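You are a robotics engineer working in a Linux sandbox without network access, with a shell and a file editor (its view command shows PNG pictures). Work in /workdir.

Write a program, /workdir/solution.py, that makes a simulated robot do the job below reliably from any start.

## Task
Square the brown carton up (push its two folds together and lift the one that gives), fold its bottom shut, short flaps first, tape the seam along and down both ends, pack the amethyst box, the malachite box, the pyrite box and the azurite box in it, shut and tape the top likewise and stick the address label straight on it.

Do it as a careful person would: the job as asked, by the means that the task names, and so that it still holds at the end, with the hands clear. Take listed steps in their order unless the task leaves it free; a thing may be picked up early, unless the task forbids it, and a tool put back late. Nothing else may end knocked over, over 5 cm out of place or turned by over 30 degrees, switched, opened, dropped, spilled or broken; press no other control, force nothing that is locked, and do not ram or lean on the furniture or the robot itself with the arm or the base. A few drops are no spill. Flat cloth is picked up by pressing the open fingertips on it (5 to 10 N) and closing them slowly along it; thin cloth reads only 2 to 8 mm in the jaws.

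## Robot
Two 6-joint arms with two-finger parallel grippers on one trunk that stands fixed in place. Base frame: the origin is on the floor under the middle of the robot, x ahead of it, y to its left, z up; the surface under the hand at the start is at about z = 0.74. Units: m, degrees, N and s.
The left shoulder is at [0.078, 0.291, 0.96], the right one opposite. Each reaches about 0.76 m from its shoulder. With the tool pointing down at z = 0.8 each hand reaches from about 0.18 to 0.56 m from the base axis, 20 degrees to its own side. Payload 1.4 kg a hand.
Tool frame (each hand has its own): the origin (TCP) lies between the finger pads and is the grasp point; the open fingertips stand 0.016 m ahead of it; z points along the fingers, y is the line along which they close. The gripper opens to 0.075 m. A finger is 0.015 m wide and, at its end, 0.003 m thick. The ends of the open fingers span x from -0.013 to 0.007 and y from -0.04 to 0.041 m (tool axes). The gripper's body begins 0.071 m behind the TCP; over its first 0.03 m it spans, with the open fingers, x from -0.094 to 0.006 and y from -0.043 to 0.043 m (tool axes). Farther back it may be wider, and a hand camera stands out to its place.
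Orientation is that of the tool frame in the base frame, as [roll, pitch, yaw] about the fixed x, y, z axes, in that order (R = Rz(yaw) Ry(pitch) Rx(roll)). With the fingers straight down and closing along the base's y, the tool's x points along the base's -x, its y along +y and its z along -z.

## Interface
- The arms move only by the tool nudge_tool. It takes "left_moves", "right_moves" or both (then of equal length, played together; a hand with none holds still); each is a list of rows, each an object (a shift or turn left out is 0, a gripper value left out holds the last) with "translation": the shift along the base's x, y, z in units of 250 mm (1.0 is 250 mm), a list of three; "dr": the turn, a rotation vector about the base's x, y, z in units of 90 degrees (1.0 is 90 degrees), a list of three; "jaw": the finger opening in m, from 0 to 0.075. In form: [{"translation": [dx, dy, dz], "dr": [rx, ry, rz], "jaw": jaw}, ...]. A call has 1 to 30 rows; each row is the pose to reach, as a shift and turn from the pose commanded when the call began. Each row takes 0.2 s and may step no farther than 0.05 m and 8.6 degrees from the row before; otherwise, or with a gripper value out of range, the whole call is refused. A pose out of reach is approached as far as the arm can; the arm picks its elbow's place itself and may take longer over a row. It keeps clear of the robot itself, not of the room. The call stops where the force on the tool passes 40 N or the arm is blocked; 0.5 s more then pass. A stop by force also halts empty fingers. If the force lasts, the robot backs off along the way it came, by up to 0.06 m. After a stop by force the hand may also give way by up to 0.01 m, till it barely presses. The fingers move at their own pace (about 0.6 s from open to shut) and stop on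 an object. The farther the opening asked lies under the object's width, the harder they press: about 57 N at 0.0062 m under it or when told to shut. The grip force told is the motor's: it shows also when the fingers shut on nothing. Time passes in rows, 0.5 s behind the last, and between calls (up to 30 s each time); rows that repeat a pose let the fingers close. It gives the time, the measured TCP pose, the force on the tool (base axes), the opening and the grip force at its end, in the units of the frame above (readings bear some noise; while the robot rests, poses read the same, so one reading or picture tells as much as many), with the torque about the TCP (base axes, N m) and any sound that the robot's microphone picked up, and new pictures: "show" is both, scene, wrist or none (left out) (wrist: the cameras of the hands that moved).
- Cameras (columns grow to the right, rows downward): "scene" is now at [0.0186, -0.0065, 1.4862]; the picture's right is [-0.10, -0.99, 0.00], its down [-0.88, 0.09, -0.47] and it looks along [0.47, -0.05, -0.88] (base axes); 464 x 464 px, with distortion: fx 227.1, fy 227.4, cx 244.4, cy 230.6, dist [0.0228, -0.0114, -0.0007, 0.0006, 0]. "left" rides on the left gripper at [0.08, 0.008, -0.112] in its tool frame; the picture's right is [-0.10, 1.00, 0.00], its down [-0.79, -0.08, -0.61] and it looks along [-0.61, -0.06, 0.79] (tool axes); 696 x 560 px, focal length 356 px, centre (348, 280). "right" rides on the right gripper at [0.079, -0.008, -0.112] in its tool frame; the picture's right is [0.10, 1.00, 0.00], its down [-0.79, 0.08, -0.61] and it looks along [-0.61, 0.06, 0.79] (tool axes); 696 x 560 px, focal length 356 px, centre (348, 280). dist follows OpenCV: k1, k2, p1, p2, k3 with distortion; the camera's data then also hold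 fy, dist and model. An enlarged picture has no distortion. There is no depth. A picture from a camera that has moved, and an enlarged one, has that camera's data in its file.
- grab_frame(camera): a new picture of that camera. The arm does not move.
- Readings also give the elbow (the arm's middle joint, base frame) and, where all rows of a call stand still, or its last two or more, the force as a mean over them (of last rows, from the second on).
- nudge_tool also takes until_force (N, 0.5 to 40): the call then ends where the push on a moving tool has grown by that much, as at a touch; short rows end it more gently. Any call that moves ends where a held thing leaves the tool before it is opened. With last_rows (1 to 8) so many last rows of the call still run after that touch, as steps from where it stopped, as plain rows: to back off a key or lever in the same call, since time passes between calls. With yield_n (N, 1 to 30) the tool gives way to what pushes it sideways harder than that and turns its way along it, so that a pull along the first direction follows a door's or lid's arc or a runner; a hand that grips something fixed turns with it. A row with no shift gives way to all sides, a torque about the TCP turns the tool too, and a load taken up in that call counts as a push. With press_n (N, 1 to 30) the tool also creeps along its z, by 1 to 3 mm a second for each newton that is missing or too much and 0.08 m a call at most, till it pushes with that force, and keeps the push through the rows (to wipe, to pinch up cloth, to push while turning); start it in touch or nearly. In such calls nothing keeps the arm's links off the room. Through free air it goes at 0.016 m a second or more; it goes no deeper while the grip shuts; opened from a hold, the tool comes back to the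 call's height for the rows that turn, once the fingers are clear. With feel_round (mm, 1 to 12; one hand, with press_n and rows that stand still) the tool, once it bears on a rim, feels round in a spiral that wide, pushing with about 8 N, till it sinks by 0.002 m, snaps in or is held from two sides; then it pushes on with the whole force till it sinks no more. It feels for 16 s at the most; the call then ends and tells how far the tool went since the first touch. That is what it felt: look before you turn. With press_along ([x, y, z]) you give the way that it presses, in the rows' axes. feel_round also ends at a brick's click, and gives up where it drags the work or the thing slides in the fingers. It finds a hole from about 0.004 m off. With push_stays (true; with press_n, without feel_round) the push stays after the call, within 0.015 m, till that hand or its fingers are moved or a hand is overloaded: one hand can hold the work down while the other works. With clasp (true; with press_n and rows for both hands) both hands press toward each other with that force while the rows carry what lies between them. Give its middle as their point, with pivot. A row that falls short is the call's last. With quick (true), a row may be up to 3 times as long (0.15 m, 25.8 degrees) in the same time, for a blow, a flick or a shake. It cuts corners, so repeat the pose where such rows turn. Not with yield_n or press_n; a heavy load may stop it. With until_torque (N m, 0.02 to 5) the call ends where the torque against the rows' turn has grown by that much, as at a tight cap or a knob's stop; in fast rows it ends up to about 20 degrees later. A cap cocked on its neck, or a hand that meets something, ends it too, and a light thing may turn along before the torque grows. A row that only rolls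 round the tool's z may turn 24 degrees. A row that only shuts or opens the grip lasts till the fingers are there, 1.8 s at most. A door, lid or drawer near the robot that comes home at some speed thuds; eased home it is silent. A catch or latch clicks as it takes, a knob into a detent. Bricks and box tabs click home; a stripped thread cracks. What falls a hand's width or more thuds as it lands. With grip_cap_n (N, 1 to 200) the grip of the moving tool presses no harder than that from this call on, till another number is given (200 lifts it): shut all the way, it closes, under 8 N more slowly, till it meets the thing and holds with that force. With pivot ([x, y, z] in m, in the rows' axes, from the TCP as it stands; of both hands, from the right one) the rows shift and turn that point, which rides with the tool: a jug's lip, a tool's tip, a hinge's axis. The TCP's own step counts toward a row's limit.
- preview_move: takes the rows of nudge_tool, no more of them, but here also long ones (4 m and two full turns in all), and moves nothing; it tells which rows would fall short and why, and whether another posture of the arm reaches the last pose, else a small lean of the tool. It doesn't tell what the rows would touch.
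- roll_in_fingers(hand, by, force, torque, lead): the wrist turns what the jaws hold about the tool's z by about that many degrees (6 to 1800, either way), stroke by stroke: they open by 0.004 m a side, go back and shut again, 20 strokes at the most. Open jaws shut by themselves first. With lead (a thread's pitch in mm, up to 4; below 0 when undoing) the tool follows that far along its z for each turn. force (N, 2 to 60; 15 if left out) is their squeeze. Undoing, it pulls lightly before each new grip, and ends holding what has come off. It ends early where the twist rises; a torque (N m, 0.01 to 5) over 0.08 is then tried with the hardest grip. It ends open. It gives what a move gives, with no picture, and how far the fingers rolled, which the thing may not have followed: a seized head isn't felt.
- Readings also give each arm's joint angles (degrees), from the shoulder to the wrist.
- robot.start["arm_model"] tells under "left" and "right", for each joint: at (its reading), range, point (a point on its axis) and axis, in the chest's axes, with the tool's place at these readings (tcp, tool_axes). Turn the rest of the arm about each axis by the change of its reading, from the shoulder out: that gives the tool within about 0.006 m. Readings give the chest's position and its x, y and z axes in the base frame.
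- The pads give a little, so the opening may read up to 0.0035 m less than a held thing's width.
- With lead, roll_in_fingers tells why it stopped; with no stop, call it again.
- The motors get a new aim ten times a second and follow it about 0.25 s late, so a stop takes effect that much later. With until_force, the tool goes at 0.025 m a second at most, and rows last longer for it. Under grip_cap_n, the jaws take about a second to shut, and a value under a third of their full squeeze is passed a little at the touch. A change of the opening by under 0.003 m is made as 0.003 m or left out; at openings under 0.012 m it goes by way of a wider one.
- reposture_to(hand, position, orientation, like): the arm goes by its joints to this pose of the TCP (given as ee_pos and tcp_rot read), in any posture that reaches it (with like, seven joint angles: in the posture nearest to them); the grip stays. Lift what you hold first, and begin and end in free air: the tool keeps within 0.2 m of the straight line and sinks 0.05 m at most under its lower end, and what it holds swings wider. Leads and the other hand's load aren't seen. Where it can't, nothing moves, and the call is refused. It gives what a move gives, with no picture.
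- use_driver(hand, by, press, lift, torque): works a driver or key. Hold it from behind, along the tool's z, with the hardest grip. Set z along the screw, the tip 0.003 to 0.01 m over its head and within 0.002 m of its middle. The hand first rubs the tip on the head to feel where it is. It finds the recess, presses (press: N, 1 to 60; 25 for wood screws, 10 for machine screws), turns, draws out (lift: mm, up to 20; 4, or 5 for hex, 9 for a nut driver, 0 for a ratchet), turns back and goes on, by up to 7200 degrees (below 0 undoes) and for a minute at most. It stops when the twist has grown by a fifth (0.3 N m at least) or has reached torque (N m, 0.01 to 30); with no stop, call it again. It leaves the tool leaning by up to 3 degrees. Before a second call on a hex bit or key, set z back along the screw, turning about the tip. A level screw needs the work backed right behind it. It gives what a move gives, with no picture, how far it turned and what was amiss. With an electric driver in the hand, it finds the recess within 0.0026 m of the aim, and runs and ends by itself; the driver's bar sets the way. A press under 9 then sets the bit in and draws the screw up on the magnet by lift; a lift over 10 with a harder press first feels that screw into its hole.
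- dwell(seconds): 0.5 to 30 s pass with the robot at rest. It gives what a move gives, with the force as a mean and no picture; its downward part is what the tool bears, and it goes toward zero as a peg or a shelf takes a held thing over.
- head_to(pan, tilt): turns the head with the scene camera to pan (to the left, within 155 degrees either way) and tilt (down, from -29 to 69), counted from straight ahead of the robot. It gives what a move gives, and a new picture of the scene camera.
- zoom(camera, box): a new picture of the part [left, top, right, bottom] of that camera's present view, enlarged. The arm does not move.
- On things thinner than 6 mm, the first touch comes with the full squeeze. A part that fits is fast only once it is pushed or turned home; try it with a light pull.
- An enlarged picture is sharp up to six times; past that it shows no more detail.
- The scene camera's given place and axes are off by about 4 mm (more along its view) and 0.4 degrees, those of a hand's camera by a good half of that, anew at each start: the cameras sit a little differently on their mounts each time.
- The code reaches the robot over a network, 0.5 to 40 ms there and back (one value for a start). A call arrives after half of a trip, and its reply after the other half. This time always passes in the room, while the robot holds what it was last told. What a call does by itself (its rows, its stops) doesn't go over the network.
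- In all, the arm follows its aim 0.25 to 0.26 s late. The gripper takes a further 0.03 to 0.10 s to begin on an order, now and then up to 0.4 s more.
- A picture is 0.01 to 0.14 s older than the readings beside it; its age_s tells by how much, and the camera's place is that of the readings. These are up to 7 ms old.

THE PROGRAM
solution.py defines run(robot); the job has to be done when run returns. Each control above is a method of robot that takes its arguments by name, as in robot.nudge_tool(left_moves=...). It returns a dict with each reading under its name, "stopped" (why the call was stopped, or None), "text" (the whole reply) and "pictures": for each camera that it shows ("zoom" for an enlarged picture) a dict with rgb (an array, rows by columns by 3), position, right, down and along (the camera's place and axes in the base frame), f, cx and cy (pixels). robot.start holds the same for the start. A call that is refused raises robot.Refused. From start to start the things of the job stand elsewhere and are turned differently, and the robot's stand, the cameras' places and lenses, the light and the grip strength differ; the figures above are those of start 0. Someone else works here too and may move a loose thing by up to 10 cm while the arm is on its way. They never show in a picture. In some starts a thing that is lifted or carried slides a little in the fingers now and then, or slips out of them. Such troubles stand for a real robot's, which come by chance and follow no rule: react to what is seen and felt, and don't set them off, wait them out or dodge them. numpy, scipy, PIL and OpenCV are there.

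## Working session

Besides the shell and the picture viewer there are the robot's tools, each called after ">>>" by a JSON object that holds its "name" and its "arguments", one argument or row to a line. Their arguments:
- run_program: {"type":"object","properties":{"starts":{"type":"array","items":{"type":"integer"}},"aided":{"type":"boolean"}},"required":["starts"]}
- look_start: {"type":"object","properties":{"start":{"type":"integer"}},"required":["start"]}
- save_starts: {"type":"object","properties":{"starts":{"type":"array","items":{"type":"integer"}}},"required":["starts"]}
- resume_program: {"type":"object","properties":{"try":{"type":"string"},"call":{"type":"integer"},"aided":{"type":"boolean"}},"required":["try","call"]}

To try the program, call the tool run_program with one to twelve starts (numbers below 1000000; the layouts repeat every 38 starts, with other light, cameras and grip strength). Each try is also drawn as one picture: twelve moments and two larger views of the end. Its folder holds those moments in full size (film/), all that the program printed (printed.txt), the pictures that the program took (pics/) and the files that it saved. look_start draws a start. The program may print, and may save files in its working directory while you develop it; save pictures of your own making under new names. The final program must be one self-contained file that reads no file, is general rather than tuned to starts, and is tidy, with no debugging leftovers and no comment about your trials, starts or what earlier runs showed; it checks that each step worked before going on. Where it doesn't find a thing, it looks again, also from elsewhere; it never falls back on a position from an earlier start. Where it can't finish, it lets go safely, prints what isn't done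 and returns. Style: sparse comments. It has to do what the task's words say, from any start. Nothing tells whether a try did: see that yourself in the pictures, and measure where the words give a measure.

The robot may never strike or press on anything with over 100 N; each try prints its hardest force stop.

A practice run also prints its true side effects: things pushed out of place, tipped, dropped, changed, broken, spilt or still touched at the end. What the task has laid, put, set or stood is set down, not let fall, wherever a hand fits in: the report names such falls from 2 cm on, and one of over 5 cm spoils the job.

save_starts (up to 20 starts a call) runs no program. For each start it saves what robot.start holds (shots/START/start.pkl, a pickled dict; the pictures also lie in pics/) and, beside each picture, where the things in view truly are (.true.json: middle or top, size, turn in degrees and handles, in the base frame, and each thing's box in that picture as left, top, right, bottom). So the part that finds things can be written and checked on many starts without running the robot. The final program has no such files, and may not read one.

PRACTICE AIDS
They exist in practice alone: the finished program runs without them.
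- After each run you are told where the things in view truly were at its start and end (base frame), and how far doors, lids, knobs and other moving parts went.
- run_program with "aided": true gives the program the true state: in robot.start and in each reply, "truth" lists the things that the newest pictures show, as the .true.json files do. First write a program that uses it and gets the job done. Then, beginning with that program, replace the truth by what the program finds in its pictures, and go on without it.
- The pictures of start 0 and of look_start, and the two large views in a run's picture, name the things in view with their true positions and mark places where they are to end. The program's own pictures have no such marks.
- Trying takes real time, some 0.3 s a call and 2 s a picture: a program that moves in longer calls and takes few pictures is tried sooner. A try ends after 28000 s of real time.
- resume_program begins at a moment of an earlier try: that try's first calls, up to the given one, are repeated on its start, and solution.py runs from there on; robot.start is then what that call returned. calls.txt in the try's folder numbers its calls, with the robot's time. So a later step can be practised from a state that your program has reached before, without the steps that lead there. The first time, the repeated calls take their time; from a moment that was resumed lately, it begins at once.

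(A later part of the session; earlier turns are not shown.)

View /tmp/m.png

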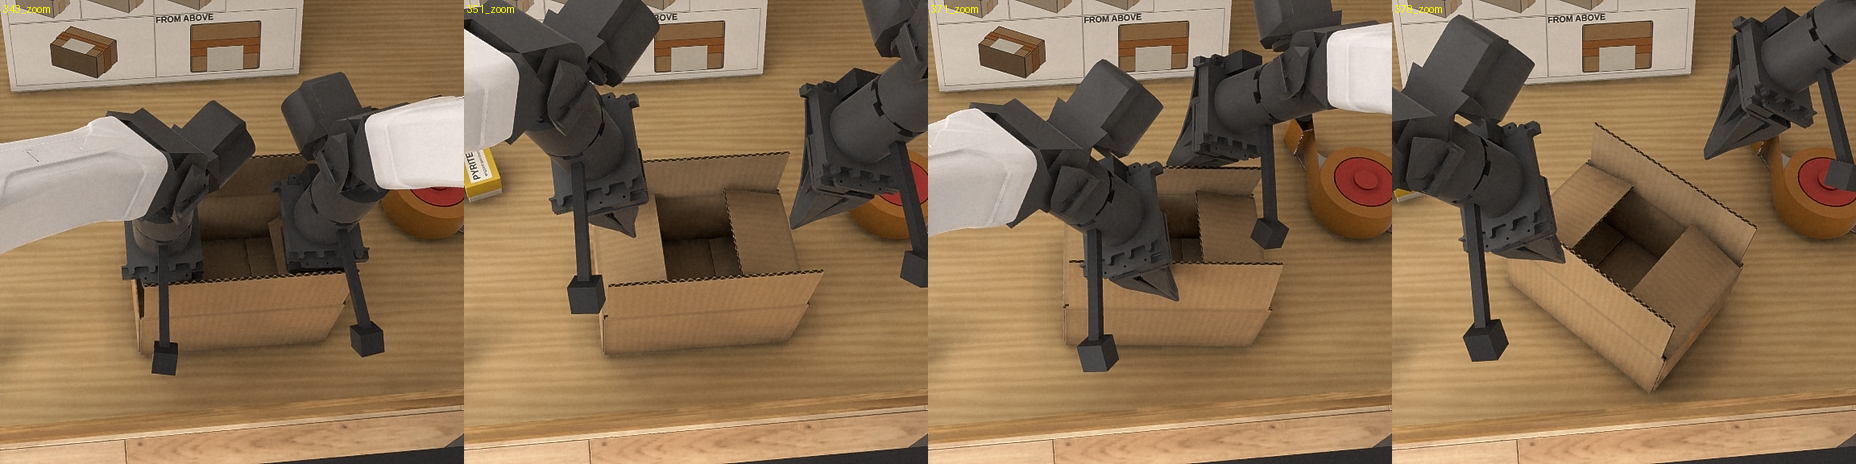

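```bash
cd /workdir && ls && ls src exp tools && wc -l src/*.py exp/*.py && cat src/a_kin.py src/a_shape.py src/b_bot.py
```

```text
exp
pics
runs
shots
solution.py
src
start0
tools
exp:
cl1.py
cl2.py
fl1.py
fl2.py
fl3.py
fl4.py
fl5.py
fl6.py
fold.py
fr.py
gun0.py
gun1.py
gun2.py
gun3.py
hf1.py
hk1.py
hk2.py
op0.py
op1.py
op2.py
op3.py
shape.py
sq1.py
sq2.py
sq3.py
sq4.py
st0.py
st1.py
st2.py
survey.py
tp0.py
tp1.py
tp2.py
tp3.py
tp4.py
tp5.py
yw0.py
yw1.py

src:
a_kin.py
a_shape.py
b_bot.py
y_dbg.py

tools:
build.py
kin.py
last.sh
layouts.py
mont.py
rect.py
show.sh
  124 src/a_kin.py
   42 src/a_shape.py
  105 src/b_bot.py
  107 src/y_dbg.py
   17 exp/cl1.py
   20 exp/cl2.py
   19 exp/fl1.py
   22 exp/fl2.py
   27 exp/fl3.py
   33 exp/fl4.py
   30 exp/fl5.py
    7 exp/fl6.py
   10 exp/fold.py
   17 exp/fr.py
   26 exp/gun0.py
   20 exp/gun1.py
   16 exp/gun2.py
   13 exp/gun3.py
   21 exp/hf1.py
   30 exp/hk1.py
   29 exp/hk2.py
   28 exp/op0.py
   35 exp/op1.py
   22 exp/op2.py
   11 exp/op3.py
   23 exp/shape.py
   24 exp/sq1.py
   29 exp/sq2.py
   19 exp/sq3.py
   13 exp/sq4.py
    9 exp/st0.py
   19 exp/st1.py
   21 exp/st2.py
   13 exp/survey.py
   19 exp/tp0.py
    6 exp/tp1.py
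   20 exp/tp2.py
   22 exp/tp3.py
   18 exp/tp4.py
   17 exp/tp5.py
   22 exp/yw0.py
   11 exp/yw1.py
 1136 total
import numpy as np
import cv2
from scipy.optimize import least_squares
from scipy.spatial.transform import Rotation

TABLE = 0.74
UP = np.array([0.0, 0.0, 1.0])
EX = np.array([1.0, 0.0, 0.0])
EY = np.array([0.0, 1.0, 0.0])


# ---------------------------------------------------------------- geometry

def vec(*a):
    return np.array(a, float)


def unit(v):
    v = np.asarray(v, float)
    return v / np.linalg.norm(v)


def rot(axis, deg):
    return Rotation.from_rotvec(unit(axis) * np.radians(deg)).as_matrix()


def rotvec(R):
    return Rotation.from_matrix(R).as_rotvec()


def from_rotvec(v):
    return Rotation.from_rotvec(v).as_matrix()


def angle_of(R):
    return np.degrees(np.linalg.norm(rotvec(R)))


def wrap(deg, period=360.0):
    return (deg + period / 2) % period - period / 2


def heading(deg):
    return vec(np.cos(np.radians(deg)), np.sin(np.radians(deg)), 0)


def yaw_of(v):
    return np.degrees(np.arctan2(v[1], v[0]))


def frame(z, y):
    """Tool axes with the fingers along z, closing as nearly as can be along y."""
    z = unit(z)
    y = unit(y - z * (z @ y))
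    return np.column_stack([np.cross(y, z), y, z])


def down(yaw=0.0, lean=0.0, side=0.0):
    """Fingers down, turned by yaw; lean swings the tips ahead, side swings them to the left."""
    return rot(UP, yaw) @ rot(EX, side) @ rot(EY, -lean) @ np.diag([-1.0, 1.0, -1.0])


# -------------------------------------------------------------- kinematics

UPPER, FORE, FORE_BEND, WRIST, TOOL_Z, TOOL_X = 0.264, 0.2522, 13.76, 0.0741, 0.1662, 0.044
LIMITS = np.array([[-148, 173], [-88, 118], [2, 175], [-88, 88], [2, 178], [-118, 118]], float)
SIDE = {'left': 1.0, 'right': -1.0}


def links(hand, q):
    """Shoulder, elbow, wrist, wrist centre, TCP and tool axes at six joint angles."""
    s = SIDE[hand]
    A = rot(UP, -s * q[0])
    shoulder = vec(0.06, 0.3 * s, 0.96) + A @ vec(0.02, 0, 0)
    elbow = shoulder + A @ rot(EY, q[1]) @ UP * UPPER
    wrist = elbow + A @ rot(EY, q[1] + q[2] - FORE_BEND) @ UP * FORE
    B = A @ rot(EY, q[1] + q[2] + q[3])
    centre = wrist + B @ UP * WRIST
    R = B @ rot(EX, -s * (q[4] - 90)) @ rot(UP, -s * q[5])
    return shoulder, elbow, wrist, centre, centre + R @ vec(TOOL_X, 0, TOOL_Z), R


def joints(hand, p, R):
    """Joint angles for a tool pose and how many degrees they keep from their ends (below 0: out of reach)."""
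    s = SIDE[hand]
    w = p - R @ vec(TOOL_X, 0, TOOL_Z) - vec(0.06, 0.3 * s, 0.96)
    az = np.arctan2(w[1], w[0])
    c, n = np.cos(az), np.sin(az)
    M = np.array([[c, n, 0], [-n, c, 0], [0, 0, 1]]) @ R
    pitch = np.arctan2(M[0, 2], M[2, 2])
    if pitch < -np.pi / 2:
        pitch += 2 * np.pi
    swing = np.arcsin(np.clip(M[1, 2], -1, 1))
    roll = np.arctan2(M[1, 0], M[1, 1])
    r = np.hypot(w[0], w[1]) - 0.02 - WRIST * np.sin(pitch)
    h = w[2] - WRIST * np.cos(pitch)
    d = np.hypot(r, h)
    bend = np.arccos(np.clip((d * d - UPPER ** 2 - FORE ** 2) / (2 * UPPER * FORE), -1, 1))
    q1 = np.degrees(np.arctan2(r, h) - np.arctan2(FORE * np.sin(bend), UPPER + FORE * np.cos(bend)))
    q2 = np.degrees(bend) + FORE_BEND
    q = vec(-s * np.degrees(az), q1, q2, np.degrees(pitch) - q1 - q2, 90 + s * np.degrees(swing), -s * np.degrees(roll))
    room = min((q - LIMITS[:, 0]).min(), (LIMITS[:, 1] - q).min(), (UPPER + FORE - 0.004 - d) * 1000)
    return q, room


def jacobian(hand, q):
    """Shift and turn of the tool for each radian of each joint."""
    p, R = links(hand, q)[4:]
    cols = []
    for k in range(6):
        p1, R1 = links(hand, q + 0.01 * np.eye(6)[k])[4:]
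        cols.append(np.r_[p1 - p, rotvec(R1 @ R.T)] / np.radians(0.01))
    return np.array(cols).T


STIFFNESS = vec(80, 80, 80, 10, 10, 10)


def loaded(hand, p, R, force, torque=None):
    """The aim at which the soft joints hold the pose while the tool gives this force (at the fingertips if no torque)."""
    q = joints(hand, p, R)[0]
    if torque is None:
        torque = np.cross(R @ vec(0, 0, 0.012), force)
    return links(hand, q + np.degrees(jacobian(hand, q).T @ np.r_[force, torque] / STIFFNESS))[4:]


# --------------------------------------------------------------- clearance

def hand_balls(opening):
    """Balls (x, y, z, radius) in tool axes that fill the gripper and its camera."""
    balls = [(0.08, 0, -0.112, 0.022), (0.045, 0, -0.122, 0.01), (0.01, 0, -0.135, 0.01),
             (-0.044, 0, -0.105, 0.032), (-0.044, 0, -0.14, 0.032), (-0.044, 0, -0.17, 0.034),
             (-0.08, 0, -0.092, 0.016)]
    for s in (-1, 1):
        y = opening / 2
        balls += [(-0.003, s * (y + 0.002), 0.01, 0.006), (-0.006, s * (y + 0.004), -0.006, 0.009),
                  (-0.006, s * (y + 0.009), -0.028, 0.011), (-0.024, s * (y + 0.009), -0.032, 0.011),
                  (-0.008, s * (y + 0.022), -0.053, 0.014), (-0.034, s * (y + 0.02), -0.056, 0.015),
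                  (-0.06, s * (y + 0.02), -0.064, 0.014),
                  (-0.008, s * 0.034, -0.08, 0.013), (-0.044, s * 0.034, -0.08, 0.013), (-0.08, s * 0.034, -0.08, 0.013)]
    return np.array(balls)


def arm_balls(hand, p, R, opening, q=None):
    """Middles and radii of balls that fill the hand, the wrist and the forearm."""
    q = joints(hand, p, R)[0] if q is None else q
    _, elbow, wrist, centre = links(hand, q)[:4]
    across = unit(np.cross(UP, centre - vec(0.06, 0.3 * SIDE[hand], 0)))
    front = np.cross(unit(centre - wrist), across)
    balls = hand_balls(opening)
    more = [centre + front * 0.055, wrist + front * 0.04, wrist, wrist * 0.7 + elbow * 0.3, wrist * 0.4 + elbow * 0.6]
    return np.vstack([p + balls[:, :3] @ R.T, more]), np.r_[balls[:, 3], 0.042, 0.04, 0.045, 0.04, 0.04]


def block(centre, size, yaw):
    return np.asarray(centre, float), np.asarray(size, float) / 2, rot(UP, yaw)


def gap(middles, radii, blocks):
    """Least distance of the balls from the blocks; below 0 where they overlap."""
    least = np.inf
    for centre, half, R in blocks:
        d = np.abs((middles - centre) @ R) - half
        d = np.linalg.norm(np.maximum(d, 0), axis=1) + np.minimum(d.max(axis=1), 0)
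        least = min(least, (d - radii).min())
    return least


# ------------------------------------------------------------------ motion

HANDS = ('left', 'right')


class Trouble(Exception):
    pass


def blend(a, b, t):
    return a[0] + (b[0] - a[0]) * t, from_rotvec(rotvec(b[1] @ a[1].T) * t) @ a[1]


class Bot:
    """Absolute moves on top of nudge_tool; keeps the commanded pose of each hand."""

    def __init__(self, robot):
        self.robot = robot
        self.now = dict(robot.start)
        self.aim = {h: self.read(h) for h in HANDS}
        self.jaw = {h: self.width(h) for h in HANDS}

    def read(self, hand):
        R = Rotation.from_euler('xyz', self.now[hand + '_tcp_rot'], degrees=True).as_matrix()
        return vec(*self.now[hand + '_ee_pos']), R

    def angles(self, hand):
        return np.delete(vec(*self.now[hand + '_joint angles']), 2)

    def width(self, hand):
        return self.now[hand + '_width']

    def force(self, hand):
        return vec(*self.now[hand + '_force'])

    def note(self, reply):
        self.now.update(reply)
        return reply

    def rows(self, paths, **options):
        """Plays equally long lists of (position, axes, opening); tells why it stopped, if it did."""
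        n = len(next(iter(paths.values())))
        for i in range(0, n, 30):
            moves = {}
            for h, path in paths.items():
                p0, R0 = self.aim[h]
                moves[h + '_moves'] = [
                    {'translation': ((p - p0) / 0.25).tolist(), 'dr': (rotvec(R @ R0.T) / (np.pi / 2)).tolist(),
                     **({} if jaw is None else {'jaw': float(jaw)})} for p, R, jaw in path[i:i + 30]]
            reply = self.note(self.robot.nudge_tool(**moves, **options))
            for h, path in paths.items():
                short = any(k.startswith(h + ' hand out of reach') for k in reply)
                self.aim[h] = self.read(h) if reply['stopped'] or short else path[i:i + 30][-1][:2]
                self.jaw[h] = next((j for _, _, j in reversed(path[i:i + 30]) if j is not None), self.jaw[h])
            if reply['stopped']:
                return reply['stopped']
        return None

    def move(self, step=0.03, turn=6.0, hold=0, options=None, **ways):
        """Straight lines through waypoints (position, axes[, opening]), given for one hand or both."""
        count = max(len(w) for w in ways.values())
        paths = {h: [] for h in ways}
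        last = {h: self.aim[h] for h in ways}
        for k in range(count):
            goal = {h: w[min(k, len(w) - 1)] for h, w in ways.items()}
            n = max(max(np.linalg.norm(g[0] - last[h][0]) / step, angle_of(g[1] @ last[h][1].T) / turn)
                    for h, g in goal.items())
            n = max(1, int(np.ceil(n - 1e-6)))
            for h, g in goal.items():
                paths[h] += [(*blend(last[h], g, (i + 1) / n), g[2] if len(g) > 2 else None) for i in range(n)]
                last[h] = g
        for path in paths.values():
            path += [path[-1]] * hold
        return self.rows(paths, **(options or {}))

    def swing(self, step=0.04, **goals):
        """Goes to a pose by the joints, which never leaves the arm's reach."""
        ways = {}
        for h, g in goals.items():
            a, b = joints(h, *self.aim[h])[0], joints(h, g[0], g[1])[0]
            ways[h] = (a, b, g)
        n = 1
        while True:
            paths = {h: [(*links(h, a + (b - a) * (i + 1) / n)[4:], g[2] if len(g) > 2 else None) for i in range(n)]
                     for h, (a, b, g) in ways.items()}
            if all(np.linalg.norm(u[0] - v[0]) < step and angle_of(u[1] @ v[1].T) < 8.3
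                   for h, path in paths.items() for u, v in zip([self.aim[h]] + path, path)) or n > 90:
                return self.rows(paths)
            n += 1

    def grip(self, hand, opening, rows=4, **options):
        self.rows({hand: [(*self.aim[hand], opening)] * rows}, **options)
        return self.width(hand)

    def settle(self, *hands):
        """In free air: takes up what the hands rest off their aims."""
        goals = {h: self.aim[h] for h in hands}
        off = [h for h in hands if np.linalg.norm(self.read(h)[0] - goals[h][0]) > 0.0025
               or angle_of(self.read(h)[1] @ goals[h][1].T) > 1.5]
        for h in off:
            self.aim[h] = self.read(h)
        if off:
            self.move(**{h: [goals[h]] for h in off})
```

```bash
cd /workdir && cat src/y_dbg.py exp/op0.py exp/fl5.py exp/fl6.py; cat tools/show.sh tools/build.py
```

```text
import pickle, json, time
np.set_printoptions(precision=4, suppress=True, linewidth=200)
def T(b, name):
    for t in b.now.get('truth') or []:
        if t['name'] == name: return t
def tstate(b):
    out = []
    for t in b.now.get('truth') or []:
        n = t['name'].replace('brown carton', 'C')
        if 'now' in t: out.append(f"{n.replace('C ','').replace(' flap','').replace('bottom','B').replace('top','T').replace(' ','')}={t['now']:.0f}")
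        elif n == 'C': out.insert(0, f"C{t['centre']} yaw{t['yaw']} tilt{t['tilt']}")
    return ' '.join(out)
def st(b, tag='', hands=HANDS):
    s = f"[{tag}] t={b.now['t']}"
    for h in hands:
        p, R = b.read(h)
        s += f" | {h[0]} p={p} e={np.round((p-b.aim[h][0])*1000,1)} a={angle_of(R@b.aim[h][1].T):.1f} F={b.force(h)} w={b.width(h)}"
    if b.now.get('stopped'): s += ' STOP ' + str(b.now['stopped'])
    print(s); print('      ', tstate(b))
def dproj(p, P):
    d = np.array(P) - p['position']; z = d @ p['along']
    return p['cx'] + p['f'] * (d @ p['right']) / z, p['cy'] + p['f'] * (d @ p['down']) / z
_sc = {}
def snap(b, P=(0.42, -0.1, 0.8), h=90, tag='', fresh=False):
    key = str(b.now['head pan, tilt'])
    if key not in _sc or fresh:
        _sc[key] = b.note(b.robot.grab_frame(camera='scene'))['pictures']['scene']
    u, v = dproj(_sc[key], P)
    u = min(max(u, h), 464 - h); v = min(max(v, h), 464 - h)
    r = b.note(b.robot.zoom(camera='scene', box=[int(u - h), int(v - h), int(u + h), int(v + h)]))
    st(b, tag)
    return r['pictures']['zoom']
def tp(p, R, jaw=None):
    p = np.array(p, float) - R @ vec(-0.003, 0, 0.016)
    return (p, R) if jaw is None else (p, R, jaw)
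def tipof(b, h):
    p, R = b.read(h); return p + R @ vec(-0.003, 0, 0.016)
def shift(b, h, d):
    return (b.aim[h][0] + np.array(d, float), b.aim[h][1])
def st(b, tag='', hands=HANDS):
    s = f"[{tag}] t={b.now['t']}"
    f = lambda v, k=1, d=0: '[' + ' '.join(f'{x*k:.{d}f}' for x in v) + ']'
    for h in hands:
        p, R = b.read(h)
        s += f" |{h[0]} tip{f(tipof(b,h),1000)} e{f(p-b.aim[h][0],1000)} a{angle_of(R@b.aim[h][1].T):.0f} F{f(b.force(h))} w{b.width(h)*1000:.0f}"
    if b.now.get('stopped'): s += ' STOP ' + str(b.now['stopped'])[11:70]
    print(s, '\n     ', tstate(b))
def tstate(b):
    d = {t['name'].replace('brown carton', 'C'): t for t in b.now.get('truth') or []}
    s = ''
    if 'C' in d: s += f"C{d['C']['centre']} y{d['C']['yaw']:.0f} t{d['C']['tilt']}"
    g = lambda n: f"{d[n]['now']:.0f}" if n in d else '?'
    s += ' W ' + '/'.join(g(f'C {w} wall') for w in ('left', 'right', 'back'))
    for e in ('bottom', 'top'):
        s += f' {e[0].upper()}(l/r/f/b) ' + '/'.join(g(f'C {w} {e} flap') for w in ('left', 'right', 'front', 'back'))
    return s
import builtins
def print(*a, **k):
    with open('log.txt', 'a') as f: builtins.print(*a, file=f, **k)
def stiff(b, h):
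    q = b.angles(h); qc = joints(h, *b.aim[h])[0]
    tau = jacobian(h, q).T @ np.r_[b.force(h), b.now[h + '_wrist_torque']]
    print('   ', h, 'dq', np.round(q - qc, 1), 'tau', np.round(tau, 2), 'k', np.round(tau / np.radians(q - qc + 1e-6)))
def true_blocks(b):
    out = []
    for t in b.now['truth']:
        if t['name'].endswith(('box', 'label', 'feeder', 'gun')):
            out.append(block(t['centre'], t['size'], t['yaw']))
    return out
def clear(b, h, pose, jaw):
    m, r = arm_balls(h, pose[0], pose[1], jaw)
    big = r > 0.0095
    return round(gap(m, r, true_blocks(b)), 3), round((m[big, 2] - r[big]).min() - TABLE, 3), round(joints(h, pose[0], pose[1])[1])
_rows = Bot.rows
def _logged(self, paths, **o):
    for h, path in paths.items():
        room = min(joints(h, p[0], p[1])[1] for p in path)
        if room < 3: print('   !! reach', h, round(room), np.round(joints(h, *min(path, key=lambda p: joints(h, p[0], p[1])[1])[:2])[0]))
    for k in [k for k in self.now if 'reach' in k or k == 'sound']: del self.now[k]
    r = _rows(self, paths, **o)
    for k in self.now:
        if 'reach' in k or k == 'sound': print('   !!', k, str(self.now[k])[:120])
    with open('aims.pkl', 'ab') as f: pickle.dump((self.now['t'], self.aim, self.jaw), f)
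    return r
Bot.rows = _logged
def restore(b, *runs):
    import os
    for run in runs:
        fn = f'/workdir/runs/{run}/aims.pkl'
        if not os.path.exists(fn): continue
        with open(fn, 'rb') as f:
            while True:
                try: t, aim, jaw = pickle.load(f)
                except EOFError: break
                if t <= b.now['t'] + 0.05: b.aim, b.jaw = aim, jaw
CAMPOS=vec(0.08,0,-0.112); CAMDIR=unit(vec(-0.61,0,0.79))
def viewpose(eye,target):
    a=unit(vec(*target)-vec(*eye)); y=unit(np.cross(UP,a)); x=np.cross(y,a)
    R=np.column_stack([x,y,a])@np.column_stack([np.cross(EY,CAMDIR),EY,CAMDIR]).T
    return vec(*eye)-R@CAMPOS,R
def wsnap(b,hand,P,h=150,tag=''):
    p,R=b.read(hand); s=SIDE[hand]
    cam=dict(position=p+R@vec(0.08,0.008*s,-0.112),right=R@vec(-0.1*s,1,0),down=R@vec(-0.79,-0.08*s,-0.61),along=R@vec(-0.61,-0.06*s,0.79),f=356,cx=348,cy=280)
    u,v=dproj(cam,P); u=min(max(u,h),696-h); v=min(max(v,h),560-h)
    return b.note(b.robot.zoom(camera=hand,box=[int(u-h),int(v-h),int(u+h),int(v+h)]))['pictures']['zoom']

def pt(P,R,c): return P-R@vec(*c),R
def at(b,h,c):
    p,R=b.read(h); return p+R@vec(*c)
def th(b): return (T(b,'brown carton left wall') or {'now':180-(T(b,'brown carton back wall') or {'now':999})['now']})['now']
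def cs(a): return np.cos(np.radians(a))
def sn(a): return np.sin(np.radians(a))
def tube(b):
    """middle, long axis (left wall -> right wall), axis bottom -> top"""
    g=lambda n: T(b,'brown carton '+n); a=e=m=None
    for w in ('front','back','left','right'):
        if g(w+' top flap') and g(w+' bottom flap'): a=unit(vec(*g(w+' top flap')['pivot'])-vec(*g(w+' bottom flap')['pivot']))
    if g('back wall'):
        f=vec(*T(b,'brown carton')['centre']); m=(f+vec(*g('back wall')['centre']))/2
        if a is None: a=-vec(*g('back wall')['axis'])
    for n,s in (('front bottom flap',-1),('front top flap',1),('back bottom flap',1),('back top flap',-1)):
        if g(n): e=s*vec(*g(n)['axis'])
    return m,e,a
def ts(b,tag,hands=HANDS):
    st(b,tag,hands); m,e,a=tube(b); print('       mid',m,'e',e,'a',a)
def clasp(h,P,e,sig,psi):
    n=e if h=='left' else -e; fwd=np.cross(UP,e)
    R=rot(np.cross(UP,fwd),psi)@down(yaw_of(fwd),0,-sig if h=='left' else sig)
    return pt(P-n*0.109,R,(-0.003,-0.003 if h=='left' else 0.003,0.015))
def mv(b,g,**k): return b.move(**{h:[v] for h,v in g.items()},**k)
def fold_pose(H,n,a,R,r=0.052,f=2.0,h=None):
    P=H+n*(r*sn(a)-0.007*cs(a))+UP*(r*cs(a)+0.007*sn(a))
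    return loaded(h,*pt(P,R,(-0.003,0,0.013)),(n*cs(a)-UP*sn(a))*f*np.clip(a/45,0,1))

cc=(-0.003,0,0.013)
def longs(M,fwd,e,a):
    r=np.interp(a,[50,90],[0.057,0.05]); out={}
    for h,s,R in (('left',1,down(yaw_of(fwd),12,-33)),('right',-1,down(yaw_of(fwd),10,33))):
        n=fwd*s; w=np.interp(a,[0,90],[0.010,0.006])
        P=M-n*0.072-e*s*np.interp(a,[50,85],[0,0.012])+n*(r*sn(a)-w*cs(a))+UP*(r*cs(a)+w*sn(a))
        out[h]=(P,R,n*cs(a)-UP*sn(a))
    return out
def shorts(M,fwd,e,a):
    r=np.interp(a,[90,110],[0.056,0.048]); out={}
    for h,s in (('left',1),('right',-1)):
        n=e*s; w=0.007; R=down(yaw_of(fwd),12,-s*np.interp(a,[30,110],[24,5]))
        P=M-UP*0.004-n*0.106-fwd*0.025+n*(r*sn(a)-w*cs(a))+UP*(r*cs(a)+w*sn(a))
        out[h]=(P,R,n*cs(a)-UP*sn(a))
    return out
def aims(g,f): return {h:loaded(h,*pt(P,R,cc),d*f[h]) for h,(P,R,d) in g.items()}
def track(b,fn,plan,back,cap=12):
    f=dict(left=0,right=0)
    g=aims(fn(-20),f); b.swing(**{h:(p+UP*0.04,R,0) for h,(p,R) in g.items()}); mv(b,g); b.settle(*HANDS)
    for a,f0 in plan:
        g=fn(a); f={h:max(f[h],f0) for h in f}
        for k in range(2):
            mv(b,aims(g,f),step=0.012)
            err={h:(P-at(b,h,cc))@d for h,(P,R,d) in g.items()}
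            print(a,*[f'{h[0]} f{f[h]:.1f} lag{err[h]*1000:.0f}' for h in f],tstate(b)[:42],tstate(b).split('T(l/r/f/b)')[1])
            if a>0: f={h:np.clip(f[h]+100*err[h],0,cap) for h in f}
            if max(err.values())<0.008: break
    snap(b,(0.4,-0.14,0.85),70,'',True)
    for a,k in back: mv(b,aims(fn(a),{h:f[h]*k for h in f}),step=0.012); print(a,tstate(b).split('T(l/r/f/b)')[1])

def run(robot):
    b=Bot(robot); restore(b,'044_start4'); M=vec(0.391,-0.139,0.839); fwd=heading(-1); e=np.cross(fwd,UP)
    track(b,lambda a:shorts(M,fwd,e,a),((-5,0),(5,2),(20,3.5),(40,4),(60,4),(80,4),(100,4),(118,4),(135,4)),((115,0.5),(95,0.2),(70,0),(40,0)))
    b.move(**{h:[shift(b,h,UP*0.06)] for h in HANDS}); b.robot.dwell(seconds=3); snap(b,(0.4,-0.14,0.85),70,'',True)
    track(b,lambda a:longs(M,fwd,e,a),((-5,0),(3,2),(12,4),(24,5),(36,6),(48,6),(60,6),(75,6),(90,6)),((80,0.7),(65,0.4),(50,0),(25,0)))
    b.move(left=[shift(b,'left',UP*0.05-e*0.08)],right=[shift(b,'right',UP*0.05+e*0.08)]); snap(b,(0.4,-0.14,0.85),70,'',True)
#!/bin/bash
# show.sh [cols] [width] [first] [count]: log + montage of zooms of the newest run
d=${RUN:-$(/workdir/tools/last.sh)}; cd $d; echo $d; [ -z "$NOLOG" ] && cat log.txt 2>/dev/null | tail -${TAIL:-200}; cat printed.txt | tail -20
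f=($(ls pics/*zoom.png 2>/dev/null)); f=("${f[@]:${3:-0}:${4:-24}}")
[ ${#f[@]} -gt 0 ] && /workdir/tools/mont.py /tmp/m.png ${1:-4} ${2:-400} "${f[@]}"
#!/usr/bin/env python3
import sys,glob
parts=[f for f in sorted(glob.glob('/workdir/src/*.py'))]
if len(sys.argv)>1:
    parts=[f for f in parts if not f.split('/')[-1].startswith('z_')]+[f'/workdir/exp/{n}.py' for n in sys.argv[1:]]
else:
    parts=[f for f in parts if not f.split('/')[-1].startswith('y_')]
s=''.join(open(f).read() for f in parts)
compile(s,'solution.py','exec')
open('/workdir/solution.py','w').write(s)
print('built',len(s.splitlines()),'lines')
```

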